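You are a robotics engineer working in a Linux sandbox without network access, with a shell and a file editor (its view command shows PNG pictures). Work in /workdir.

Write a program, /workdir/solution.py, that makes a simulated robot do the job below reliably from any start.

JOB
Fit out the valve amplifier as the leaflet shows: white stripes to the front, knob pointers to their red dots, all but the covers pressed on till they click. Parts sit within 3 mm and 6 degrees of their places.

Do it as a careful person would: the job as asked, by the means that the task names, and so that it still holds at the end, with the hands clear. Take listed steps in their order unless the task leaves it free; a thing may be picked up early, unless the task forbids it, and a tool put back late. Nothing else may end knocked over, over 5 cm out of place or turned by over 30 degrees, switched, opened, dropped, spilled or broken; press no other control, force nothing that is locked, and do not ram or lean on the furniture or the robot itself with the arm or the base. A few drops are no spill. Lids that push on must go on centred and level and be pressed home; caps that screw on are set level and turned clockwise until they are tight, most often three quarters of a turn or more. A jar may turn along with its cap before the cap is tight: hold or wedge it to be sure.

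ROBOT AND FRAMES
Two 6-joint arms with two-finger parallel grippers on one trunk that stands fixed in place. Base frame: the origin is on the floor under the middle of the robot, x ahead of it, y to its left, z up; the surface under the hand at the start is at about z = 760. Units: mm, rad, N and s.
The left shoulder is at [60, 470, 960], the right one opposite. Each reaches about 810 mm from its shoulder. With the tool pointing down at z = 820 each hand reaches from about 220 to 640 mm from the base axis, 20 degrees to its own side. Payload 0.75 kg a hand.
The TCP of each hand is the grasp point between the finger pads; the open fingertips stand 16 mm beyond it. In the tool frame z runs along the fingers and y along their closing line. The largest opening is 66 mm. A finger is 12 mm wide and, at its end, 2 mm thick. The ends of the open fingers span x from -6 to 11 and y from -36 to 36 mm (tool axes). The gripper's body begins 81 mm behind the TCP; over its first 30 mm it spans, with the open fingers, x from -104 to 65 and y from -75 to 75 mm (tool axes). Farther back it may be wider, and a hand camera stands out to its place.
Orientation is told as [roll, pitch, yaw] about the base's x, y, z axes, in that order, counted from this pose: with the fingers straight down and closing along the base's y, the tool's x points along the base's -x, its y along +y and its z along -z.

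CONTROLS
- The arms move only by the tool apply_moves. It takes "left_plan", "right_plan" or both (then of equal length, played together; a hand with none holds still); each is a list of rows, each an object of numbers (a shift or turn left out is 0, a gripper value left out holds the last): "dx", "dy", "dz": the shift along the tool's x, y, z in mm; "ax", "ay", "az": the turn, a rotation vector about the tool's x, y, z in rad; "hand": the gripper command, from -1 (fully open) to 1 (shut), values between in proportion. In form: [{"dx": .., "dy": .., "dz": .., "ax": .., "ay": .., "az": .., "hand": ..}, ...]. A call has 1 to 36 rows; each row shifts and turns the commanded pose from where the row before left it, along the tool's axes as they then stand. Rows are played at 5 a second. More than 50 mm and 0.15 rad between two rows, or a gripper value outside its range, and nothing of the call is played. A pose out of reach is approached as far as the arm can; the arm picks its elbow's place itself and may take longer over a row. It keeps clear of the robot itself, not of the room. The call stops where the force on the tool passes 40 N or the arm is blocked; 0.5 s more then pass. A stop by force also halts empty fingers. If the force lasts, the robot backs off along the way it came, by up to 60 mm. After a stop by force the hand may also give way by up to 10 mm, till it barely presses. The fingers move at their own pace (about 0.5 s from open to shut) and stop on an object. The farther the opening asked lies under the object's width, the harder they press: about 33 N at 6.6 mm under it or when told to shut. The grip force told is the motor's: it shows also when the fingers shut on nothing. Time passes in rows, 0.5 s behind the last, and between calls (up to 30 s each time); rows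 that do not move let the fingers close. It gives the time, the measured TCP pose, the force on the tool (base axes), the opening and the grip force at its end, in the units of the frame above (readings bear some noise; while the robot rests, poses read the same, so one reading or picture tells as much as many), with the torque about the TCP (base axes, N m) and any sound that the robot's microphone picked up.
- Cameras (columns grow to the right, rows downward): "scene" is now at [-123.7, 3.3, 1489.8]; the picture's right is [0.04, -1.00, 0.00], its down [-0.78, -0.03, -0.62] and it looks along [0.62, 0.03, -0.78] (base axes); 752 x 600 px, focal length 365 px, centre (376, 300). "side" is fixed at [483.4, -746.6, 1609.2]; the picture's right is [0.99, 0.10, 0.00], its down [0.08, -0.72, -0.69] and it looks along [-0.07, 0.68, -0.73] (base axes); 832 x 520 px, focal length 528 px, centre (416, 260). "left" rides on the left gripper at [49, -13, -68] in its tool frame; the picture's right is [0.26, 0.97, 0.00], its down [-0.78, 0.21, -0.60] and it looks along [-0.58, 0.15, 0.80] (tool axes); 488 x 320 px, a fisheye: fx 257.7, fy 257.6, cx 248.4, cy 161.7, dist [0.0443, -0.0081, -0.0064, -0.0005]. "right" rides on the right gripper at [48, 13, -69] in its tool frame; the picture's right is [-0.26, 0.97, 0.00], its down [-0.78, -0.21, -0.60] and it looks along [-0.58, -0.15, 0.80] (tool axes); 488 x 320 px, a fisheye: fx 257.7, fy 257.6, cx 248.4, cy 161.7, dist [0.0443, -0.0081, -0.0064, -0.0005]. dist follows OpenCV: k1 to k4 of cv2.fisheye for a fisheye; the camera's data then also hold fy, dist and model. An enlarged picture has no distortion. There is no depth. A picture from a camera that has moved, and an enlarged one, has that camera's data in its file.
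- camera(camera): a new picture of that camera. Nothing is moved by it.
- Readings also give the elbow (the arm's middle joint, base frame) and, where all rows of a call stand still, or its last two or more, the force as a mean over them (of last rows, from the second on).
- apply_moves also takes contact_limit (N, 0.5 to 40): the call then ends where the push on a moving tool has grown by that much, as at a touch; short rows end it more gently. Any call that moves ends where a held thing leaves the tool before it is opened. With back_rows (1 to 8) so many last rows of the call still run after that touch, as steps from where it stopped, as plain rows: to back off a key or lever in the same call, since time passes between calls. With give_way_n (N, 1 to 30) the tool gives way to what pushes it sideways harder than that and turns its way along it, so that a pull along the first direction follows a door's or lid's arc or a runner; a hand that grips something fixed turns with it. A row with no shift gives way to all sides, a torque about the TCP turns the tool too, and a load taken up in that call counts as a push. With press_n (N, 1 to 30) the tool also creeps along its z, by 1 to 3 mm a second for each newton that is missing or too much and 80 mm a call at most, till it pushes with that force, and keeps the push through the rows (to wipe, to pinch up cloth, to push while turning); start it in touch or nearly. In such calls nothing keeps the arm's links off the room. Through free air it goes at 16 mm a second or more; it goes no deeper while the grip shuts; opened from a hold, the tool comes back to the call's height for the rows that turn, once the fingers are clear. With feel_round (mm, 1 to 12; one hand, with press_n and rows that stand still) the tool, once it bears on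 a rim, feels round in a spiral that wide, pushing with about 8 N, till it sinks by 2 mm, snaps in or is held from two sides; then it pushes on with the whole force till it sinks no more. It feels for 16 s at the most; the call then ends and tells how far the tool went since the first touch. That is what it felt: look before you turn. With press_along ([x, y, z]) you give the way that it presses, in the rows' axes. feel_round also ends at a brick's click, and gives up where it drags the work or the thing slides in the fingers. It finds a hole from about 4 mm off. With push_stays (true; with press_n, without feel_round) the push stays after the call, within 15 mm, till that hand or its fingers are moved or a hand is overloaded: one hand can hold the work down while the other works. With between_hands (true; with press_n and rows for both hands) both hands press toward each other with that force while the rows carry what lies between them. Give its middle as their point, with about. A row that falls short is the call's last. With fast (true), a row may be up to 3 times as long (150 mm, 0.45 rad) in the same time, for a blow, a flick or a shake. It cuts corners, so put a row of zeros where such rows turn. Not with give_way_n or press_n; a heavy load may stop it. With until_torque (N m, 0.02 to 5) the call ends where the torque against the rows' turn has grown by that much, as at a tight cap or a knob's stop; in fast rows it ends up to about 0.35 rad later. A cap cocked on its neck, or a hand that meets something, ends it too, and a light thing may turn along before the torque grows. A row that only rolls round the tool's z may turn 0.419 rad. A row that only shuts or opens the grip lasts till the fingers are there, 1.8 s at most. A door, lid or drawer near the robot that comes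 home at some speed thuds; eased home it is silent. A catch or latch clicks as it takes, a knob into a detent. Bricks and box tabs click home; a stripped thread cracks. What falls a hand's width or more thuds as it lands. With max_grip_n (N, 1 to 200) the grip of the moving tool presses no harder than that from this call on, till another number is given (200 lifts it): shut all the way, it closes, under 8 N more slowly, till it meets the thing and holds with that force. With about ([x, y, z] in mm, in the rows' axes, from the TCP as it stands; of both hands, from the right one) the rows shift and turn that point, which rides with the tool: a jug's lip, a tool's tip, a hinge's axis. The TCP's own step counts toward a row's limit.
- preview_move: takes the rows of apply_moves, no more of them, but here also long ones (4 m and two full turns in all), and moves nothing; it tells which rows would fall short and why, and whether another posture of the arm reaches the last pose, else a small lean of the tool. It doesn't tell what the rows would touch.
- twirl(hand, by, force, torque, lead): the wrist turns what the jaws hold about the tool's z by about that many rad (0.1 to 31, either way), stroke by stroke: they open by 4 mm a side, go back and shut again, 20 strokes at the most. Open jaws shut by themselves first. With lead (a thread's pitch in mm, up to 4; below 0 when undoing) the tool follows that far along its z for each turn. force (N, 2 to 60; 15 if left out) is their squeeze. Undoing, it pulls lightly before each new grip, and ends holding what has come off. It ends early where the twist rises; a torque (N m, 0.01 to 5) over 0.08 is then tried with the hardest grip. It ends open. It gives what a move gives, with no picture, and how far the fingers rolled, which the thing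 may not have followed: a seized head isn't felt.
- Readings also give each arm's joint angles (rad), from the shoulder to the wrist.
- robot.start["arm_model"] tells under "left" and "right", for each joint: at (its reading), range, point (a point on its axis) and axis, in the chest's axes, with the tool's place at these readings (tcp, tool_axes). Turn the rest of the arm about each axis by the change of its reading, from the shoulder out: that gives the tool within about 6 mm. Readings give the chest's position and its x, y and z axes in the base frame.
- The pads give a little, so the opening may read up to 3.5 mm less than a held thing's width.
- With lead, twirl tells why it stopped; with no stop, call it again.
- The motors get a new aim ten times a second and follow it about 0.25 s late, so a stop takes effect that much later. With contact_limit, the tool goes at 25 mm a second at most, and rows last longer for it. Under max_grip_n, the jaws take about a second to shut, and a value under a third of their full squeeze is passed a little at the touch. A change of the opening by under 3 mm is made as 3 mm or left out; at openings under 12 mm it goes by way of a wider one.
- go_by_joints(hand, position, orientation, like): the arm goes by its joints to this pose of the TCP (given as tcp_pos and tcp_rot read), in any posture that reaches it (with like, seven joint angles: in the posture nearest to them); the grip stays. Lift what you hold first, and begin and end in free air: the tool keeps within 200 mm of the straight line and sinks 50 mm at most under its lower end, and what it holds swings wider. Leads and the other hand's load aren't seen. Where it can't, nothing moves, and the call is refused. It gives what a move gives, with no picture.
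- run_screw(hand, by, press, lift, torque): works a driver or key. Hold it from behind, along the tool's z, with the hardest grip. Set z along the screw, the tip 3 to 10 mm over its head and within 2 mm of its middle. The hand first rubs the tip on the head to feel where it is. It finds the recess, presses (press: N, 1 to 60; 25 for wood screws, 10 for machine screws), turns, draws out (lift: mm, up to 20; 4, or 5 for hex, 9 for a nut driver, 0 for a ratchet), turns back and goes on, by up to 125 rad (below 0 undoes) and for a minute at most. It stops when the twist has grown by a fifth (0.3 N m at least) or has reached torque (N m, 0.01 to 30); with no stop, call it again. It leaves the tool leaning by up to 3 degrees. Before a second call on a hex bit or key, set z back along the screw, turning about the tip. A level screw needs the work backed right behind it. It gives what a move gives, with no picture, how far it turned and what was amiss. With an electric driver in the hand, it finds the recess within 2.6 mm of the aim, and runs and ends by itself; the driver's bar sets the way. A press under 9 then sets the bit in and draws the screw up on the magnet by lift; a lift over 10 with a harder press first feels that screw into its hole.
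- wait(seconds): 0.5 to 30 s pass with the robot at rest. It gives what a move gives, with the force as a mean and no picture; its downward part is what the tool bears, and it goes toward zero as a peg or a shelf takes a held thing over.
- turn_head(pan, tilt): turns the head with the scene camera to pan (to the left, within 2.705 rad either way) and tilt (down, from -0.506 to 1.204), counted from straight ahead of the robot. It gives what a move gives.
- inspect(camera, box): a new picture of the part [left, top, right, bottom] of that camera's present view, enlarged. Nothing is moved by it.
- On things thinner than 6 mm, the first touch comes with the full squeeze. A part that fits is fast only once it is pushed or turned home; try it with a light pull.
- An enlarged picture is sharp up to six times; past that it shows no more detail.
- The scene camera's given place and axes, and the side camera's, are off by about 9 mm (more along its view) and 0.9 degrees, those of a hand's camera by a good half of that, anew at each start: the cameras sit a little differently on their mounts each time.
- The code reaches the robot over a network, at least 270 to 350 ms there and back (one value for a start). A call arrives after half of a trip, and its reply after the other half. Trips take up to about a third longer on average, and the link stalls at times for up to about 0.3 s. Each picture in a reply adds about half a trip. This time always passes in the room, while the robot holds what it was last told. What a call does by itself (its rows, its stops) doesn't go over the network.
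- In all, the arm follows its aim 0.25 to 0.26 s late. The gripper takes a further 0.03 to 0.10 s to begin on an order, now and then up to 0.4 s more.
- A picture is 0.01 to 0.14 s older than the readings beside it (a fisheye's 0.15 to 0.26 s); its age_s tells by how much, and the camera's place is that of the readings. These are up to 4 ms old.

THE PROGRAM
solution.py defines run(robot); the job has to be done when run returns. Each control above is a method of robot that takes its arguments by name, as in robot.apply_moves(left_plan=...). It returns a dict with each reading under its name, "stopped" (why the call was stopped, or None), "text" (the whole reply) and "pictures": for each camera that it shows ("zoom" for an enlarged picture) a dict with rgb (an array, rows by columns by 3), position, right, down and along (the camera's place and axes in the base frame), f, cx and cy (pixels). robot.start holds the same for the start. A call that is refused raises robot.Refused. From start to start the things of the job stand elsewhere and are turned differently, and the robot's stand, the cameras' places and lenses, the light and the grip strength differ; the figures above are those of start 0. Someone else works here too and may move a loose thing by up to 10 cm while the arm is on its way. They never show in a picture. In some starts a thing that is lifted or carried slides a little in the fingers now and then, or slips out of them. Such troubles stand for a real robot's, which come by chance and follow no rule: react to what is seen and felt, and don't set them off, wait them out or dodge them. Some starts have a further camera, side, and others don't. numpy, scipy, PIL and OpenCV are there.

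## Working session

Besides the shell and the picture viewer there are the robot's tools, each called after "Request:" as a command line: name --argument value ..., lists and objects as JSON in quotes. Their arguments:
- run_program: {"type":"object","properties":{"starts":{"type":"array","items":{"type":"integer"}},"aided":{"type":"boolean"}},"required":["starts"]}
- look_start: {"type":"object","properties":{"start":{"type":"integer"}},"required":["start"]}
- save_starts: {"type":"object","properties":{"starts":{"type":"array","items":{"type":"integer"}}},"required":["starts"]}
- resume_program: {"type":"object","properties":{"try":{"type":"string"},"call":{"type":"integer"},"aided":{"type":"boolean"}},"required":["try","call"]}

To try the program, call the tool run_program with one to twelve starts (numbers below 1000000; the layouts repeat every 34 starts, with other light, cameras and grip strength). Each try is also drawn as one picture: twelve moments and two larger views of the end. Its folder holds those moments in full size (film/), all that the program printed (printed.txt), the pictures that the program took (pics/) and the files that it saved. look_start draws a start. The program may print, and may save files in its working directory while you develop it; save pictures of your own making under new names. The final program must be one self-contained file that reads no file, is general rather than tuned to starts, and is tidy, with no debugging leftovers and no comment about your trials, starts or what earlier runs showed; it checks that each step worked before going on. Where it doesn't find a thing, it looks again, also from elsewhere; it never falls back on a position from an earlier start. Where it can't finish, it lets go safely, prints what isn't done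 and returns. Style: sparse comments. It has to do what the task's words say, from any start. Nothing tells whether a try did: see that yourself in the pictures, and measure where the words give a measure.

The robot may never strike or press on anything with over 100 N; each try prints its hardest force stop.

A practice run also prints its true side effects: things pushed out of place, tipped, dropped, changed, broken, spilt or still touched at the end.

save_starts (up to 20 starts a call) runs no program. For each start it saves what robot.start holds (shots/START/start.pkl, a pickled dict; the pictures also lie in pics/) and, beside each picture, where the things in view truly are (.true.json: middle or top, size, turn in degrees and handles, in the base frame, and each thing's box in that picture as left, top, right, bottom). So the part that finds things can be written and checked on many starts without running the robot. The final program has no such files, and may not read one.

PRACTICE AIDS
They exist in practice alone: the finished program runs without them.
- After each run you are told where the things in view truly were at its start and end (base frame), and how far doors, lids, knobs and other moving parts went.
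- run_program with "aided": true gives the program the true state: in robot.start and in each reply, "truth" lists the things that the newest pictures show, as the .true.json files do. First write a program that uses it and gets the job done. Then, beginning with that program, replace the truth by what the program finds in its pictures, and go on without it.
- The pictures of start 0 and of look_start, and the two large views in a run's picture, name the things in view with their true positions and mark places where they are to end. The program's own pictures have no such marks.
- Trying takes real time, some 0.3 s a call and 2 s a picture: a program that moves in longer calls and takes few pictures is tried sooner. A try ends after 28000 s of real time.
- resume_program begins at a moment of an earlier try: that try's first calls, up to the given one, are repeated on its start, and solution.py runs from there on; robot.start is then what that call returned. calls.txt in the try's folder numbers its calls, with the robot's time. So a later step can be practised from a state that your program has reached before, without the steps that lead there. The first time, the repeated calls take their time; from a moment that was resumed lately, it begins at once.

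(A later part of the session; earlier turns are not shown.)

```bash
cd /workdir && wc -l src/*.py && cat b.sh && cat src/a_base.py && cat src/b_arm.py
```

```text
   227 src/a_base.py
   164 src/b_arm.py
   240 src/c_parts.py
   153 src/d_vision.py
   220 src/e_search.py
   383 src/f_plan.py
   204 src/g_rig.py
   480 src/h_job.py
  2071 total
cd /workdir; cat src/*.py dev/debug.py dev/${1:-e6}.py > solution.py && python3 -c "import solution"
"""Fits out the valve amplifier.

Poses are 4x4 matrices in the amplifier's frame: the origin lies on the table under the
middle of the chassis, x points to its back, y to its left and z up. Units are mm and rad.
"""
from collections import namedtuple
from contextlib import suppress
from functools import cached_property, lru_cache
from itertools import combinations

import cv2
import numpy as np
from scipy import ndimage
from scipy.optimize import least_squares
from scipy.spatial.transform import Rotation

PI = np.pi
X, Y, Z = np.eye(3)


# ---------------------------------------------------------------- geometry

def norm(v):
    return np.sqrt((v * v).sum(-1))


def unit(v):
    return v / (norm(v)[..., None] + 1e-12)


def wrap(angle):
    return (angle + PI) % (2 * PI) - PI


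def shift(x=0.0, y=0.0, z=0.0):
    p = np.stack(np.broadcast_arrays(x, y, z), -1)
    T = np.zeros(p.shape[:-1] + (4, 4)) + np.eye(4)
    T[..., :3, 3] = p
    return T


def turn(axis, angle):
    i, j = (axis + 1) % 3, (axis + 2) % 3
    T = np.zeros(np.shape(angle) + (4, 4)) + np.eye(4)
    T[..., i, i] = T[..., j, j] = np.cos(angle)
    T[..., j, i] = np.sin(angle)
    T[..., i, j] = -T[..., j, i]
    return T


def frame(R, p):
    T = shift(*p)
    T[:3, :3] = R
    return T


def inverse(T):
    out = np.zeros_like(T)
    out[..., :3, :3] = np.swapaxes(T[..., :3, :3], -1, -2)
    out[..., :3, 3:] = -out[..., :3, :3] @ T[..., :3, 3:]
    out[..., 3, 3] = 1
    return out


def apply(T, points):
    if T.ndim == 2:
        return np.asarray(points) @ T[:3, :3].T + T[:3, 3]
    return points @ np.swapaxes(T[..., :3, :3], -1, -2) + T[..., None, :3, 3]


def nudge(x):
    """A small motion, given as three shifts (mm) and three turns (hundredths of a rad)."""
    return frame(Rotation.from_rotvec(np.asarray(x[3:6]) / 100).as_matrix(), x[:3])


def nudge_of(T):
    return np.r_[T[:3, 3], Rotation.from_matrix(T[:3, :3]).as_rotvec() * 100]


def plane_grid(centre, half, step):
    nx, ny = (int(round(h / step)) for h in np.broadcast_to(half, 2))
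    x, y = np.meshgrid(np.arange(-nx, nx + 1), np.arange(-ny, ny + 1), indexing="ij")
    return np.stack([x, y, 0 * x], -1) * step + centre


def circle(angles):
    return np.stack([np.cos(angles), np.sin(angles), 0 * angles], -1)


# ---------------------------------------------------------------- cameras

class View:
    """One picture with the pose of its camera."""

    def __init__(self, picture):
        self.rgb = np.ascontiguousarray(picture["rgb"])
        self.green = np.float32(self.rgb[..., 1])
        u, _, v = np.linalg.svd(np.column_stack([picture[k] for k in ("right", "down", "along")]))
        self.told = frame(u @ v, picture["position"])
        self.pose = self.told
        self.focal = np.array([picture["f"], picture.get("fy", picture["f"])])
        self.centre = np.array([picture["cx"], picture["cy"]]) - 0.5
        self.dist = picture.get("dist")
        self.size = np.array(self.rgb.shape[1::-1])
        self.robot = []
        self.slack = 1.0

    @cached_property
    def edges(self):
        """The structure tensor of the picture: xx - yy, 2 xy and xx + yy."""
        smooth = cv2.GaussianBlur(np.log(np.float32(self.rgb) + 25), (0, 0), 0.7)
        dx, dy = (cv2.Sobel(smooth, -1, *order, scale=0.125) for order in ((1, 0), (0, 1)))
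        xx, yy, xy = (dx * dx).sum(2), (dy * dy).sum(2), (dx * dy).sum(2)
        return np.dstack([xx - yy, 2 * xy, xx + yy])

    def stretch(self, angle):
        return np.polyval([*self.dist[::-1], 1], np.minimum(angle, 1.4) ** 2)

    def pixel(self, local):
        if self.dist is None:
            return local[..., :2] / np.maximum(local[..., 2:], 1e-3) * self.focal + self.centre
        radius = norm(local[..., :2]) + 1e-9
        angle = np.arctan2(radius, local[..., 2])
        return local[..., :2] * (angle * self.stretch(angle) / radius)[..., None] * self.focal + self.centre

    def project(self, points):
        return self.pixel(apply(inverse(self.pose), points))

    def inside(self, uv, border=2):
        return ((uv > border) & (uv < self.size - 1 - border)).all(-1)

    def sample(self, image, points):
        return lookup(image, self.project(points), cv2.INTER_CUBIC)


def lookup(image, uv, method=cv2.INTER_LINEAR):
    flat = np.clip(uv, -9, 9999).astype(np.float32).reshape(-1, 2)
    block = np.pad(flat, ((0, -len(flat) % 256), (0, 0))).reshape(-1, 256, 2)
    values = cv2.remap(image, block, None, method)
    return values.reshape(-1, *image.shape[2:])[:len(flat)].reshape(uv.shape[:-1] + image.shape[2:])


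# ---------------------------------------------------------------- the chassis

DECK_Z = 45.0
SOCKET_Z = 58.0
MAT_Z = 8.0
SOCKETS = np.array([[x, y, SOCKET_Z] for x, ys in ((67, (47, 0, -47)), (0, (93, 31, -31, -93)),
                                                   (-64, (53, -53))) for y in ys])
PIN_HOLES = 8.73 * circle(PI / 8 + np.arange(8) * PI / 4)
RED_DOTS = np.array([[-46.5, y, DECK_Z - 0.1] for y in (108, 0, -108)])


def socket_candidates(view, centre, half):
    step = 0.7
    grid = plane_grid(0, 10.6, step)
    holes = np.clip((norm(grid[:, :, None] - PIN_HOLES).min(2) - 1.5) / 1.5 + 0.5, 0, 1)
    template = holes * (0.35 + 0.65 * np.clip((norm(grid) - 4.2) / 1.5 + 0.5, 0, 1))
    area = plane_grid(centre, half, step)
    score = cv2.matchTemplate(view.sample(view.green, area), template.astype(np.float32),
                              cv2.TM_CCOEFF_NORMED)
    i, j = np.nonzero((score == ndimage.maximum_filter(score, 21)) & (score > 0.5))
    best = np.argsort(-score[i, j])[:25]
    return area[i[best] + len(grid) // 2, j[best] + len(grid) // 2]


def match_sockets(found, slack):
    """Pairs sockets with found spots by the best similarity transform."""
    spots, model = found[:, :2] @ [1, 1j], SOCKETS[:, :2] @ [1, 1j]
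    pairs = np.argwhere(abs(model[:, None] - spots) < slack)
    best, result = 2.2, None
    for i, a in pairs:
        for j, b in pairs[pairs[:, 0] > i]:
            scale = (spots[a] - spots[b]) / (model[i] - model[j])
            if abs(abs(scale) - 1) > 0.2 or abs(np.angle(scale)) > 0.6:
                continue
            gap = abs((model[:, None] - model[i]) * scale + spots[a] - spots)
            score = np.clip(1 - gap.min(1) / 12, 0, 1).sum() - abs(model[i] - spots[a]) / slack / 2
            if score > best:
                near = gap.min(1) < 9
                best, result = score, (SOCKETS[near], found[gap.argmin(1)[near]])
    return result


def find_dot(view, point, radius, search):
    step = 0.25
    template = np.clip((norm(plane_grid(0, radius + 1.1, step)) - radius) / 0.9 + 0.5, 0, 1)
    patch = view.sample(view.green, plane_grid(point, radius + 1.1 + search, step))
    score = cv2.matchTemplate(patch, template.astype(np.float32), cv2.TM_CCOEFF_NORMED)
    i, j = np.unravel_index(score.argmax(), score.shape)
    last = len(score) - 1
    if score[i, j] < 0.8 or not (0 < i < last and 0 < j < last):
        return None
    fine = [(a - c) / 2 / min(a - 2 * b + c, -1e-9) for a, b, c in (score[i - 1:i + 2, j], score[i, j - 1:j + 2])]
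    return view.project(point + step * np.array([i + fine[0] - last / 2, j + fine[1] - last / 2, 0]))


def resect(view, points, pixels):
    start = view.pose

    def misfit(x):
        return np.r_[(view.pixel(apply(inverse(start @ nudge(x)), points)) - pixels).ravel(), 0.01 * x]

    fit = least_squares(misfit, np.zeros(6), loss="soft_l1", f_scale=0.5)
    view.pose = start @ nudge(fit.x)
    return np.median(abs(fit.fun))


def locate_camera(view):
    """Corrects view.pose from the marks on the chassis; returns the marks and their pixels."""
    match = match_sockets(socket_candidates(view, SOCKET_Z * Z, (130, 160)), 45)
    if match is None:
        return None
    resect(view, match[0], view.project(match[1]))
    for search in (2, 1):
        marks = []
        for socket in SOCKETS:
            holes = [(p, uv) for p in socket + PIN_HOLES if (uv := find_dot(view, p, 1.5, search)) is not None]
            marks += holes if len(holes) >= 6 else []
        marks += [(p, uv) for p in RED_DOTS if (uv := find_dot(view, p, 2.3, 2)) is not None]
        if len(marks) < 22:
            return None
        points, pixels = map(np.array, zip(*marks))
        error = resect(view, points, pixels)
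    return (points, pixels) if error < 0.4 else None


# ---------------------------------------------------------------- the arms

UPPER_ARM = shift(59.55, 0, 300)
FOREARM = 300.0
WRIST_TO_TCP = 199.7
JOINT_LOW = np.array([-2.9, -1.6, 0.48, -2.9, 0.25, -2.95])
JOINT_HIGH = np.array([2.9, 1.17, 2.75, 2.9, 2.1, 2.95])
TOOL_DOWN = np.diag([-1.0, 1, -1])
FULL_OPENING = 66.0
ROLLS = np.array([True, False, False, True, False, True])
# Link, weight (N) and centre of mass.
WEIGHTS = ((1, 7.8, (42, 0, 210)), (2, 7.2, (0, 0, 190)), (4, 1.1, (0, 0, 45)), (5, 5.9, (-25, 0, 110)))
# By joint, in mrad or mrad per N m.
DROOP = np.array([0, 3.7, -1, 0, 0, 0])
SAG = np.array([5, 2.8, 2.3, 11, 5, 14])
FRICTION = np.array([3.2, 9.3, 5, 3.6, 4.1, 4.3])
LOAD_FRICTION = np.array([0, 1.55, 1.05, 0, 0, 0])
CREEP = np.array([0.6, 0.4, 1, 1, 1, 1]) / 1000
JITTER = np.array([0.7, 0.7, 0.7, 0.25, 0.25, 0.25])


class Arm:
    """Kinematics of one arm. Joint angles are those that the motors read."""

    def __init__(self, name, start):
        self.name = name
        self.side = 1 if name == "left" else -1
        chest = frame(np.array(start["chest axes"]).T, start["chest position"])
        self.shoulder = chest @ shift(*start["arm_model"][name]["point"][1])
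        self.base = self.shoulder
        self.offsets = np.zeros(6)
        self.read(start)
        self.lens = View(start["pictures"][name])
        self.mount = inverse(self.told) @ self.lens.told
        self.heading = np.zeros(6)
        self.restart(self.links(self.q)[-1])
        self.part = self.hold = None

    def read(self, reply):
        R = Rotation.from_euler("xyz", reply[self.name + "_tcp_rot"]).as_matrix() @ TOOL_DOWN
        self.told = frame(R, reply[self.name + "_tcp_pos"])
        self.q = self.solve(inverse(self.shoulder) @ self.told)
        self.width = reply[self.name + "_width"]
        self.force = np.array(reply[self.name + "_contact_force"])

    def links(self, q):
        """The frames of the six joints and of the tool, from the shoulder."""
        s = -self.side
        waist = turn(2, s * q[..., 0])
        upper = waist @ turn(1, q[..., 1])
        elbow = upper @ UPPER_ARM @ turn(1, q[..., 2])
        forearm = elbow @ shift(z=FOREARM) @ turn(2, s * q[..., 3])
        wrist = forearm @ turn(1, q[..., 4])
        roll = wrist @ turn(2, s * q[..., 5])
        return waist, upper, elbow, forearm, wrist, roll, roll @ shift(z=WRIST_TO_TCP)

    def solve(self, T):
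        s = -self.side
        wrist = T[..., :3, 3] - WRIST_TO_TCP * T[..., :3, 2]
        upper, crank = norm(UPPER_ARM[:3, 3]), np.arctan2(UPPER_ARM[0, 3], UPPER_ARM[2, 3])
        waist = np.arctan2(wrist[..., 1], wrist[..., 0])
        bend = np.arccos(np.clip((norm(wrist) ** 2 - upper ** 2 - FOREARM ** 2) / (2 * upper * FOREARM), -1, 0.975))
        lean = (np.arctan2(norm(wrist[..., :2]), wrist[..., 2])
                - np.arctan2(FOREARM * np.sin(bend), upper + FOREARM * np.cos(bend)))
        M = turn(1, -lean - bend) @ turn(2, -waist) @ T
        return np.stack([s * waist, lean - crank, bend + crank, s * np.arctan2(M[..., 1, 2], M[..., 0, 2]),
                         np.arccos(np.clip(M[..., 2, 2], -1, 1)), s * np.arctan2(M[..., 2, 1], -M[..., 2, 0])], -1)

    def pose_at(self, q):
        return self.base @ self.links(q + self.offsets)[-1]

    def joints_for(self, pose):
        return self.solve(inverse(self.base) @ pose) - self.offsets

    @property
    def pose(self):
        return self.pose_at(self.q)

    def jacobian(self, q, point):
        """How each joint moves a point (given from the shoulder) and turns the tool, as a nudge per rad."""
        links = np.array(self.links(q)[:6])
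        axes = np.where(ROLLS[:, None], -self.side * links[:, :3, 2], links[:, :3, 1])
        return np.c_[np.cross(axes, point - links[:, :3, 3]), 100 * axes].T

    def lag(self, q, load=0):
        """How far weight, friction and a further load (N m) leave the joints from their aims."""
        links = self.links(q + 0.001 * np.eye(7, 6))
        energy = sum(weight * links[k][:, 2] @ [*centre, 1] for k, weight, centre in WEIGHTS)
        load = load + energy[6] - energy[:6]
        return (DROOP + SAG * load - self.heading * (FRICTION + LOAD_FRICTION * abs(load))) / 1000

    def restart(self, command):
        """The robot has set its commanded pose anew, to about this one."""
        spread = self.jacobian(self.q, np.zeros(3)) * 0.004
        self.command, self.doubt = command, spread @ spread.T

    def track_command(self):
        """A Kalman update of the commanded pose from where a free move has ended."""
        moving = abs(self.heading) == 1
        effect = np.linalg.inv(self.jacobian(self.q, np.zeros(3)))[moving]
        jitter = (np.linalg.inv(self.jacobian(self.q, self.command[:3, 3])) * JITTER)[moving]
        surprise = (self.q - self.aim - self.lag(self.q))[moving]
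        if norm((self.jacobian(self.q, self.command[:3, 3])[:3, moving] @ surprise)) > 4:
            self.restart(self.command)
        weight = np.linalg.inv(effect @ self.doubt @ effect.T + jitter @ jitter.T + 1e-6 * np.eye(len(surprise)))
        gain = self.doubt @ effect.T @ weight
        self.command = nudge(gain @ surprise) @ self.command
        self.doubt = self.doubt - gain @ effect @ self.doubt + np.diag(0.03 * JITTER) ** 2

    def load_from(self, q, point, force):
        """The joint torques from a force on this point of the tool."""
        return force @ self.base[:3, :3] @ self.jacobian(q, apply(self.links(q)[-1], point))[:3] / 1000

    @property
    def aim(self):
        return self.solve(self.command)

    def rows(self, aims):
        """Turns joint aims into rows of apply_moves, rounded as the robot rounds them."""
        rows = []
        for aim in aims:
            parts = 2
            while parts > 1:
                way = nudge_of(inverse(self.command) @ self.links(aim)[-1])
                parts = int(max(norm(way[:3]) / 49, norm(way[3:]) / 14.7)) + 1
                step = (way / parts).round(1)
                self.command = self.command @ nudge(step)
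                rows.append(dict(zip(("dx", "dy", "dz", "ax", "ay", "az"), (step / [1, 1, 1, 100, 100, 100]).tolist())))
        return rows

    def aims_along(self, path):
        aims = []
        for q, step in zip(path, np.diff(np.r_[[self.q], path], axis=0)):
            self.heading = np.clip(step / CREEP, -1, 1) if step.any() else self.heading
            aims.append(q - self.lag(q))
        return aims


def joint_margin(q):
    return np.minimum(q - JOINT_LOW, JOINT_HIGH - q).min(-1)


def calibrate(arm, sightings, base, mount):
    """Fits the arm's base, joint offsets and camera mount to its sightings of the chassis."""
    spread = np.r_[30, 30, 2, 0.6, 0.6, 5, 2, 2, 8, 5, 8, 5, 5, 6, 1, 1, 1]
    joints = np.array([s[0] for s in sightings])

    def adopt(x):
        arm.base = base @ nudge(x[:6])
        arm.offsets = np.r_[0, x[6:11]] / 100
        arm.mount = mount @ nudge(x[11:])

    def misfit(x):
        adopt(x)
        cameras = inverse(arm.pose_at(joints) @ arm.mount)
        errors = [(view.pixel(apply(camera, points)) - pixels).ravel() * 7 / np.sqrt(len(points))
                  for camera, (_, view, points, pixels) in zip(cameras, sightings)]
        return np.concatenate(errors + [x / spread])

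    fit = least_squares(misfit, np.zeros(len(spread)), loss="soft_l1")
    adopt(fit.x)
    return np.sqrt(2 * fit.cost / len(sightings))
```

```bash
cd /workdir && cat src/c_parts.py && cat src/g_rig.py
```

```text
# ---------------------------------------------------------------- solids

class Solid:
    """An upright box with rounded vertical edges; without flat sides it is a cylinder."""

    def __init__(self, pose, low, high, radius=0.0, half=(0, 0)):
        self.pose = pose @ shift(z=(low + high) / 2)
        self.into = inverse(self.pose)
        self.centre = self.pose[:3, 3]
        self.half = np.array([*half, (high - low) / 2])
        self.radius = radius
        self.reach = np.hypot(norm(self.half[:2]) + radius, self.half[2])

    def distance(self, points):
        x, y, z = np.moveaxis(abs(apply(self.into, points)) - self.half, -1, 0)
        return corner_distance(corner_distance(x, y) - self.radius, z)

    def surface(self, step):
        if self.radius:
            ring = self.radius * circle(np.linspace(0, 2 * PI, int(7 * self.radius / step) + 4, endpoint=False))
            heights = np.linspace(-self.half[2], self.half[2], int(2 * self.half[2] / step) + 2)
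            points = [ring + z * Z for z in heights] + [ring[::2] / 2 + z * Z for z in heights[[0, -1]]]
            return apply(self.pose, np.concatenate(points))
        axes = [np.linspace(-h, h, int(2 * h / step) + 2) for h in self.half]
        grid = np.stack(np.meshgrid(*axes), -1).reshape(-1, 3)
        return apply(self.pose, grid[np.isclose(abs(grid), self.half).any(1)])


def corner_distance(a, b):
    return np.minimum(np.maximum(a, b), 0) + np.sqrt(np.maximum(a, 0) ** 2 + np.maximum(b, 0) ** 2)


def block(pose, x, y, z):
    return Solid(pose @ shift(sum(x) / 2, sum(y) / 2), *z, half=((x[1] - x[0]) / 2, (y[1] - y[0]) / 2))


def distance_to(solids, points, limit=40.0):
    flat = points.reshape(-1, 3)
    result = np.full(len(flat), limit)
    square = (flat * flat).sum(1)
    for solid in solids:
        near = np.flatnonzero(square - 2 * flat @ solid.centre < (solid.reach + limit) ** 2 - solid.centre @ solid.centre)
        result[near] = np.minimum(result[near], solid.distance(flat[near]))
    return result.reshape(points.shape[:-1])


class Fingers:
    DEPTH = np.array([-72, -55, -40, -20, 0, 8, 16])
    BACK = np.array([-20, -27, -24, -17, -8, -4.5, -1.5])
    FRONT = np.array([20, 29, 25, 17.5, 11.5, 10, 8.5])
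    THICKNESS = np.array([31, 28, 25, 18, 9.5, 6, 2.5])

    def __init__(self, pose, opening, sweep):
        self.pose, self.into, self.gap, self.sweep = pose, inverse(pose), opening / 2, sweep / 2
        self.centre, self.reach = apply(pose, -35 * Z), 80

    def section(self, z):
        return (np.interp(z, self.DEPTH, table) for table in (self.BACK, self.FRONT, self.THICKNESS + self.sweep))

    def distance(self, points):
        x, y, z = np.moveaxis(apply(self.into, points), -1, 0)
        back, front, thickness = self.section(z)
        across = np.maximum(self.gap - abs(y), (abs(y) - self.gap - thickness) * 0.92)
        return corner_distance(corner_distance(np.maximum(back - x, x - front) * 0.93, across), abs(z + 28) - 44)

    def surface(self, step):
        points = []
        for z in (16, 11, 6, 0, -7, -14, -22, -30, -39, -48, -58):
            back, front, thickness = self.section(z)
            points += [[x, side * (self.gap + t), z] for x in np.linspace(back, front, int((front - back) / step) + 3)
                       for t in (0, thickness) for side in (1, -1)]
        return apply(self.pose, points)


def gripper_solids(pose, opening, sweep=0):
    return [Fingers(pose, opening, sweep),
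            block(pose, (-34, 28), (-76, 76), (-97, -71)),
            block(pose, (-114, 20), (-25, 25), (-135, -94)),
            block(pose, (28, 65), (-25, 25), (-100, -69)),
            Solid(pose, -232, -132, 34)]


def arm_solids(arm, q):
    links = arm.links(q + arm.offsets)
    return [block(arm.base @ links[1], (-30, 30), (-40, 40), (0, 300)),
            Solid(arm.base @ links[2], -70, FOREARM + 20, 42)]


TRANSFORMERS = np.array([[68, y, DECK_Z] for y in (104, -104)])
SHAFTS = np.array([[-66, y, DECK_Z] for y in (108, 0, -108)])
CHASSIS = ([Solid(shift(), 0, DECK_Z, half=(100, 135))]
           + [Solid(shift(*p), -13, 0, 15) for p in SOCKETS]
           + [Solid(shift(*p), 0, 43, half=(24, 24)) for p in TRANSFORMERS]
           + [Solid(shift(*p), 0, 15, 4) for p in SHAFTS])


# ---------------------------------------------------------------- the parts

class Round:
    """A kind of part that is turned about its z. Its x points to the stripe or pointer."""

    def __init__(self, name, profile):
        self.name = name
        self.z, self.r = np.array([row[:2] for row in profile], float).T
        self.colours = np.array([row[2] for row in profile[:-1]])
        self.length, self.radius = self.z[-1], self.r.max()
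        self.slopes = unit(np.stack([np.diff(self.z), -np.diff(self.r)], -1))
        self.sharp = (self.colours[1:] != self.colours[:-1]) | ((self.slopes[1:] * self.slopes[:-1]).sum(1) < 0.5)

    def solids(self, pose):
        pins = [Solid(pose, 0, self.z[0], 10)] if self.z[0] else []
        if "glass" not in self.colours:
            return [Solid(pose, self.z[0], self.length, self.radius)] + pins
        return pins + [Solid(pose, 11, 31, 14.8), Solid(pose, 31, self.length - 3.5, self.r[3]),
                       Solid(pose, self.length - 16, self.length, 0.65 * self.r[3])]

    def facing(self, eye, angles):
        """The cosine between each band's normal and the way to the eye, by band and angle."""
        out = circle(angles) @ eye - self.r[:-1, None]
        return (self.slopes[:, :1] * out + self.slopes[:, 1:] * (eye[2] - self.z[:-1, None])) / norm(eye)

    def skin(self, eye=None):
        """Points on the surface, or those that face an eye at this place, and their colours."""
        lengths = np.r_[0, np.cumsum(np.hypot(np.diff(self.z), np.diff(self.r)))]
        along = np.arange(2.5, lengths[-1], 4.0)
        band = np.searchsorted(lengths, along) - 1
        z, r = np.interp(along, lengths, self.z), np.interp(along, lengths, self.r)
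        angles = np.linspace(0, 2 * PI, 20, endpoint=False)
        seen = np.ones(len(angles), bool) if eye is None else self.facing(eye, angles)[band] > 0.35
        k, a = np.nonzero(seen & (r[:, None] > 5))
        return circle(angles[a]) * r[k, None] + z[k, None] * Z, self.colours[band[k]]

    def outline(self, eye):
        """Points on the edges that an eye at this place sees, and the edges' directions."""
        angles = np.linspace(0, 2 * PI, 40, endpoint=False)
        seen = self.facing(eye, angles) > 0
        k, a = np.nonzero((seen[1:] ^ seen[:-1]) | (seen[1:] & self.sharp[:, None]))
        points = [circle(angles[a]) * self.r[k + 1, None] + self.z[k + 1, None] * Z]
        ways = [circle(angles[a] + PI / 2)]
        for k in np.flatnonzero(np.diff(self.z) > 3):
            cosine = (self.r[k] - self.slopes[k, 1] / self.slopes[k, 0] * (eye[2] - self.z[k])) / (norm(eye[:2]) + 1e-6)
            if abs(cosine) < 0.97:
                for out in circle(np.arctan2(eye[1], eye[0]) + np.array([1, -1]) * np.arccos(cosine)):
                    a, b = (out * self.r[j] + self.z[j] * Z for j in (k, k + 1))
                    points.append(along_edge(a, b, eye))
                    ways.append(unit(b - a) + 0 * points[-1])
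        return np.concatenate(points), np.concatenate(ways)


def along_edge(a, b, eye):
    count = int(norm(np.cross(b - a, unit(eye - a))) / 2.3) + 1
    return a + (b - a) * ((np.arange(count) + 0.5) / count)[:, None]


class Box:
    def __init__(self, name, half, length):
        self.name, self.half, self.length, self.radius = name, half, length, max(half)

    def solids(self, pose):
        return [Solid(pose, 0, self.length, half=self.half)]

    def skin(self, eye=None):
        solid = self.solids(shift())[0]
        points = solid.surface(9)
        if eye is not None:
            points = points[solid.distance(points + 3 * unit(eye - points)) > 1]
        return points, np.full(len(points), "red")

    def outline(self, eye):
        half = np.array([*self.half, self.length / 2])
        middle, points, ways = half[2] * Z, [], []
        faces = [sign * axis for axis in (X, Y, Z) for sign in (1, -1)]
        for i, m in enumerate(faces):
            for n in faces[:i - i % 2]:
                if max((eye - middle - m * half) @ m, (eye - middle - n * half) @ n) > 0:
                    way = np.cross(m, n)
                    a, b = (middle + (m + n + end * way) * (half - 0.25) for end in (0.93, -0.93))
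                    points.append(along_edge(a, b, eye))
                    ways.append(way + 0 * points[-1])
        return np.concatenate(points), np.concatenate(ways)


class Tray(Box):
    RINGS = np.array([[x, y, MAT_Z] for x in (-95, 0, 95) for y in (-72, 0, 72)])
    INNER, OUTER, RIM = 10.5, 16.5, 12.0

    def solids(self, pose):
        return super().solids(pose) + [Solid(pose @ shift(*p), 0, self.RIM, self.OUTER) for p in self.RINGS]

    def outline(self, eye):
        points, ways = super().outline(eye)
        out = circle(np.arange(16) * PI / 8)
        rims = [p + radius * out + self.RIM * Z for p in self.RINGS for radius in (self.INNER, self.OUTER)]
        return np.concatenate([points[::4], *rims]), np.concatenate([ways[::4]] + [np.cross(Z, out)] * len(rims))


def valve(name, length, radius, colour):
    dome = [(length - drop, share * radius, "mirror") for drop, share in ((6.2, 0.97), (3, 0.73), (0.8, 0.39), (0, 0))]
    return Round(name, [(11, 0, colour), (11, 14.8, colour), (27, 14.8, "glass"),
                        (42 if radius > 15 else 29.9, radius, "glass"), (length - 8.7, radius, "glass"), *dome])


TRAY = Tray("tray", (140, 110), MAT_Z)
MAT = Box("mat", (140, 115), MAT_Z)
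COVER = Box("transformer cover", (27, 27), 48.0)
CAPACITOR = Round("capacitor", [(11, 0, "black"), (11, 14.8, "black"), (27, 14.8, "blue"), (61.6, 14.8, "blue"),
                                (63.2, 13.2, "blue"), (63.2, 11, "mirror"), (63.2, 0, "")])
RECTIFIER = valve("rectifier valve", 95.2, 17.9, "brown")
POWER = valve("power valve", 83.3, 14.5, "black")
DRIVER = valve("driver valve", 59.2, 13.75, "red")
KNOB = Round("amplifier knob", [(0, 0, "cream"), (0, 13.5, "cream"), (15.8, 13.5, "cream"), (16.5, 12.8, "cream"),
                                (16.5, 0, "")])
SHIELD = Round("valve shield", [(0, 0, "hollow"), (0, 16.9, "steel"), (0, 18.5, "steel"), (68, 18.5, "mirror"),
                                (68, 7, "hollow"), (68, 0, "")])
PLUGS = (CAPACITOR, RECTIFIER, POWER, DRIVER)


class Part:
    def __init__(self, kind, pose):
        self.kind, self.pose = kind, pose
        self.failures = 0
        self.forget_mark()

    def forget_mark(self):
        self.keyed = self.kind in (COVER, SHIELD)
        self.unseen = np.ones(360, bool)
        self.closed_end = 0.0

    @property
    def centre(self):
        return apply(self.pose, self.kind.length / 2 * Z)

    @property
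    def upright(self):
        return abs(self.pose[2, 2]) > 0.85

    def solids(self):
        return self.kind.solids(self.pose)


# ---------------------------------------------------------------- moving and looking

TABLE_Z = 760.0
PARK = np.array([-0.1, -0.45, 1.9, 0, 1.55, 0])
# Azimuth, tilt and spin of the tool, and its distance from the chassis.
CALIBRATION_VIEWS = ((0, 0.15, 0, 200), (0.6, 0.45, -0.3, 150), (0.2, 0.5, -1.5, 150), (-0.3, 0.75, -2.6, 170),
                     (-0.6, 0.6, -0.6, 130), (-0.7, 0.3, 0.4, 130), (-0.1, 0.5, 1.5, 130), (0, 0.6, 0, 200))


class Setback(Exception):
    """A step did not work out; the part is tried again."""


class Rig:
    """The robot, with its arms and cameras calibrated against the chassis."""

    def __init__(self, robot):
        self.robot = robot
        self.arms = [Arm(name, robot.start) for name in ("left", "right")]
        self.rng = np.random.default_rng(1)
        self.mats, self.loose, self.fitted = [], [], []
        self.scene = None
        self.clicked = False

    def other(self, arm):
        return self.arms[arm is self.arms[0]]

    def things(self, *but):
        return CHASSIS + [s for part in self.mats + self.loose + self.fitted if part not in but for s in part.solids()]

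    def obstacles(self, *but):
        return self.things(*but) + BEYOND_WORK_AREA

    def take(self, reply):
        for arm in self.arms:
            arm.read(reply)
        heard = [line for line in reply["text"].splitlines() if line.startswith("heard")]
        self.clicked |= any("snap" in line or "click" in line for line in heard)
        return reply

    def play(self, arm, rows, **options):
        """Plays the rows, lets the arm come to rest and tells whether they ran to their end."""
        for first in range(0, len(rows), 36):
            reply = self.take(self.robot.apply_moves(**{arm.name + "_plan": rows[first:first + 36]}, **options))
            done = not reply["stopped"] and "out of reach" not in reply["text"]
            if not done:
                for each in self.arms if reply["stopped"] else [arm]:
                    each.restart(each.links(each.q)[-1])
                break
        self.take(self.robot.wait(seconds=0.5))
        return done

    def follow(self, arm, path, free=True, **options):
        done = self.play(arm, arm.rows(arm.aims_along(path)), **options)
        if done and free:
            self.note_servo(arm, path)  #dbg
            arm.track_command()
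        return done

    def glide(self, arm, pose, stride=8.0, **options):
        start = arm.pose
        way = nudge_of(inverse(start) @ pose)
        count = int(max(norm(way[:3]) / stride, norm(way[3:]) / 6)) + 2
        path = arm.joints_for(np.array([start @ nudge(way * (i + 1) / count) for i in range(count)]))
        if abs(np.diff(np.r_[[arm.q], path], axis=0)).max() > 0.6:
            raise Setback("the wrist cannot follow")
        return self.follow(arm, path, **options)

    def settle(self, arm, pose, point=np.zeros(3), within=0.8, weights=(1, 1, 0.5), tries=3):
        """Repeats a short move until this point of the tool is where it should be."""
        for _ in range(tries):
            if norm((apply(arm.pose, point) - apply(pose, point)) * weights) < within:
                break
            self.glide(arm, pose)
        self.say("settled", _, apply(arm.pose, point) - apply(pose, point))  #dbg

    def grip(self, arm, opening):
        self.play(arm, [{"hand": float(1 - 2 * opening / FULL_OPENING)}])

    def body(self, arm):
        load = arm.part.kind.solids(arm.pose @ arm.hold) if arm.part else []
        return gripper_solids(arm.pose, arm.width + 2) + arm_solids(arm, arm.q) + load

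    def travel(self, arm, q, keep_out=()):
        load = [s.surface(9) for s in arm.part.kind.solids(arm.hold)] if arm.part else [np.zeros((0, 3))]
        path = route(arm, q, arm.width + 2, [*self.obstacles(), *self.body(self.other(arm)), *keep_out], np.concatenate(load))
        if path is None:
            raise Setback("no free way")
        if not self.follow(arm, path) or abs(arm.q - q).max() > 0.15:
            raise Setback("the arm was stopped on its way")

    def park(self, *arms):
        for arm in arms:
            if abs(arm.q - PARK).max() > 0.1:
                self.travel(arm, PARK)

    def look(self, arm=None, at=None, size=None):
        """A picture from this arm's camera or else the scene camera; enlarged if a place and a size are given."""
        lens, name = (arm.lens, arm.name) if arm else (self.scene, "scene")
        if arm:
            lens.pose = arm.pose @ arm.mount
        if at is None:
            picture = self.robot.camera(camera=name)["pictures"][name]
        else:
            half = min(size / 2 / norm(at - lens.pose[:3, 3]) * lens.focal[0], lens.size[1] / 2)
            half = half * (np.ones(2) if arm else lens.size / lens.size[1])
            middle = np.clip(lens.project(at), half, lens.size - half)
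            box = [int(edge) for edge in np.r_[middle - half, middle + half]]
            picture = self.robot.inspect(camera=name, box=box)["pictures"]["zoom"]
        view = View(picture)
        view.pose, view.camera = lens.pose, name
        for each in self.arms:
            hand = gripper_solids(each.pose, each.width + 2)
            view.robot += hand[:1] if each is arm else hand + arm_solids(each, each.q)
        self.note_view(view, picture)  #dbg
        return view

    def start_up(self):
        for arm in self.arms:
            command = arm.links(arm.aims_along([PARK])[0])[-1]
            pose = arm.shoulder @ command
            angles = Rotation.from_matrix(pose[:3, :3] @ TOOL_DOWN).as_euler("xyz")
            self.take(self.robot.go_by_joints(hand=arm.name, position=pose[:3, 3].tolist(), orientation=angles.tolist(),
                                              like=np.insert(PARK, 2, 0).tolist()))
            arm.restart(command)
        to_chassis = self.find_chassis()
        for arm in self.arms:
            arm.base = to_chassis @ arm.shoulder
        for arm in self.arms:
            self.calibrate_arm(arm)

    def find_chassis(self):
        """Locates the scene camera and returns the rough pose of the robot's base."""
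        for pan in (0.0, 0.3, -0.3):
            self.take(self.robot.turn_head(pan=pan, tilt=0.9))
            self.scene = View(self.robot.camera(camera="scene")["pictures"]["scene"])
            ahead = np.array([430, 600 * pan, TABLE_Z + SOCKET_Z])
            match = match_sockets(socket_candidates(self.look(None, ahead, 450), ahead, (200, 290)), 1000)
            if match is None:
                continue
            model, spots = (points[:, :2] @ [1, 1j] for points in match)
            yaw = np.angle(np.vdot(model - model.mean(), spots - spots.mean()))
            origin = spots.mean() - np.exp(1j * yaw) * model.mean()
            to_chassis = inverse(shift(origin.real, origin.imag, TABLE_Z) @ turn(2, yaw))
            self.scene.pose = to_chassis @ self.scene.told
            view = self.look(None, SOCKET_Z * Z, 220)
            if locate_camera(view):
                self.scene.pose = view.pose
                return to_chassis
        raise Setback("the amplifier was not found")

    def calibrate_arm(self, arm):
        base, mount, sightings = arm.base, arm.mount, []
        outward = turn(2, np.arctan2(-base[1, 3], -base[0, 3])) @ turn(1, -np.arange(0, 0.7, 0.05))
        for azimuth, tilt, spin, distance in CALIBRATION_VIEWS:
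            tools = outward @ turn(2, azimuth * arm.side) @ turn(1, PI - tilt) @ turn(2, spin * arm.side)
            sight = (tools @ arm.mount)[:, :3, :3] @ unit(np.array([0, -0.25, 1]))
            distances = np.maximum(distance, 110 / np.maximum(-sight[:, 2:], 0.3))
            postures = arm.joints_for(moved(tools, SOCKET_Z * Z - sight * distances))
            postures = postures[joint_margin(postures) > 0]
            if len(postures) and self.follow(arm, joint_line(arm, arm.q, postures[0])):
                view = self.look(arm)
                if marks := locate_camera(view):
                    sightings.append((arm.q, view, *marks))
                    calibrate(arm, sightings, base, mount)
        self.follow(arm, joint_line(arm, arm.q, PARK))
        self.say("cal", len(sightings), calibrate(arm, sightings, base, mount))  #dbg
        if len(sightings) < 4:
            raise Setback(f"the {arm.name} camera did not see the amplifier")

    def viewpoints(self, arm, points, distance, count, hiding, keep_out):
        """Postures in which the hand's camera sees the points, from sides that differ as much as they can."""
        cameras = shift(*self.rng.choice(points, 9000).T)
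        cameras[:, :3, :3] = Rotation.from_quat(self.rng.normal(size=(9000, 4))).as_matrix()
        cameras = cameras[cameras[:, 2, 2] < -0.5] @ shift(z=-distance) @ turn(0, -0.2)
        q = arm.joints_for(cameras @ inverse(arm.mount))
        q = q[(awkwardness(q) < 1) & (abs(q[:, 3]) < 1.5)][:350]
        q = q[clearance(arm, q, FULL_OPENING, [*self.obstacles(), *keep_out], limit=21) > 20]
        if not len(q):
            return []
        arm.lens.pose = arm.mount
        open_view = np.float32(~covered(arm.lens, gripper_solids(shift(), FULL_OPENING)[:1]))
        cameras = arm.pose_at(q) @ arm.mount
        rays = unit(cameras[:, None, :3, 3] - points)
        seen = lookup(open_view, arm.lens.pixel(apply(inverse(cameras), points)))
        seen *= (distance_to(hiding, points[:, None] + rays[:, :, None] * RAY_STEPS[8:25, None], 2.0) > 1).all(2)
        worth, chosen = seen * np.minimum(norm(rays - unit(self.scene.pose[:3, 3] - points)), 1), []
        for _ in range(count):
            best = worth.sum(1).argmax()
            worth = worth * (1 - seen[best] * (1 - 0.7 * np.minimum(norm(rays - rays[best]), 1)))
            chosen.append(q[best])
        return sorted(chosen, key=lambda posture: posture[5])

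    def look_around(self, arm, points, distance, count, hiding=(), keep_out=(), zoom=()):
        views = []
        self.park(self.other(arm))
        self.grip(arm, FULL_OPENING)
        for q in self.viewpoints(arm, points, distance, count, hiding, keep_out):
            with suppress(Setback):
                self.travel(arm, q, keep_out)
                views.append(self.look(arm, *zoom))
        return views
```

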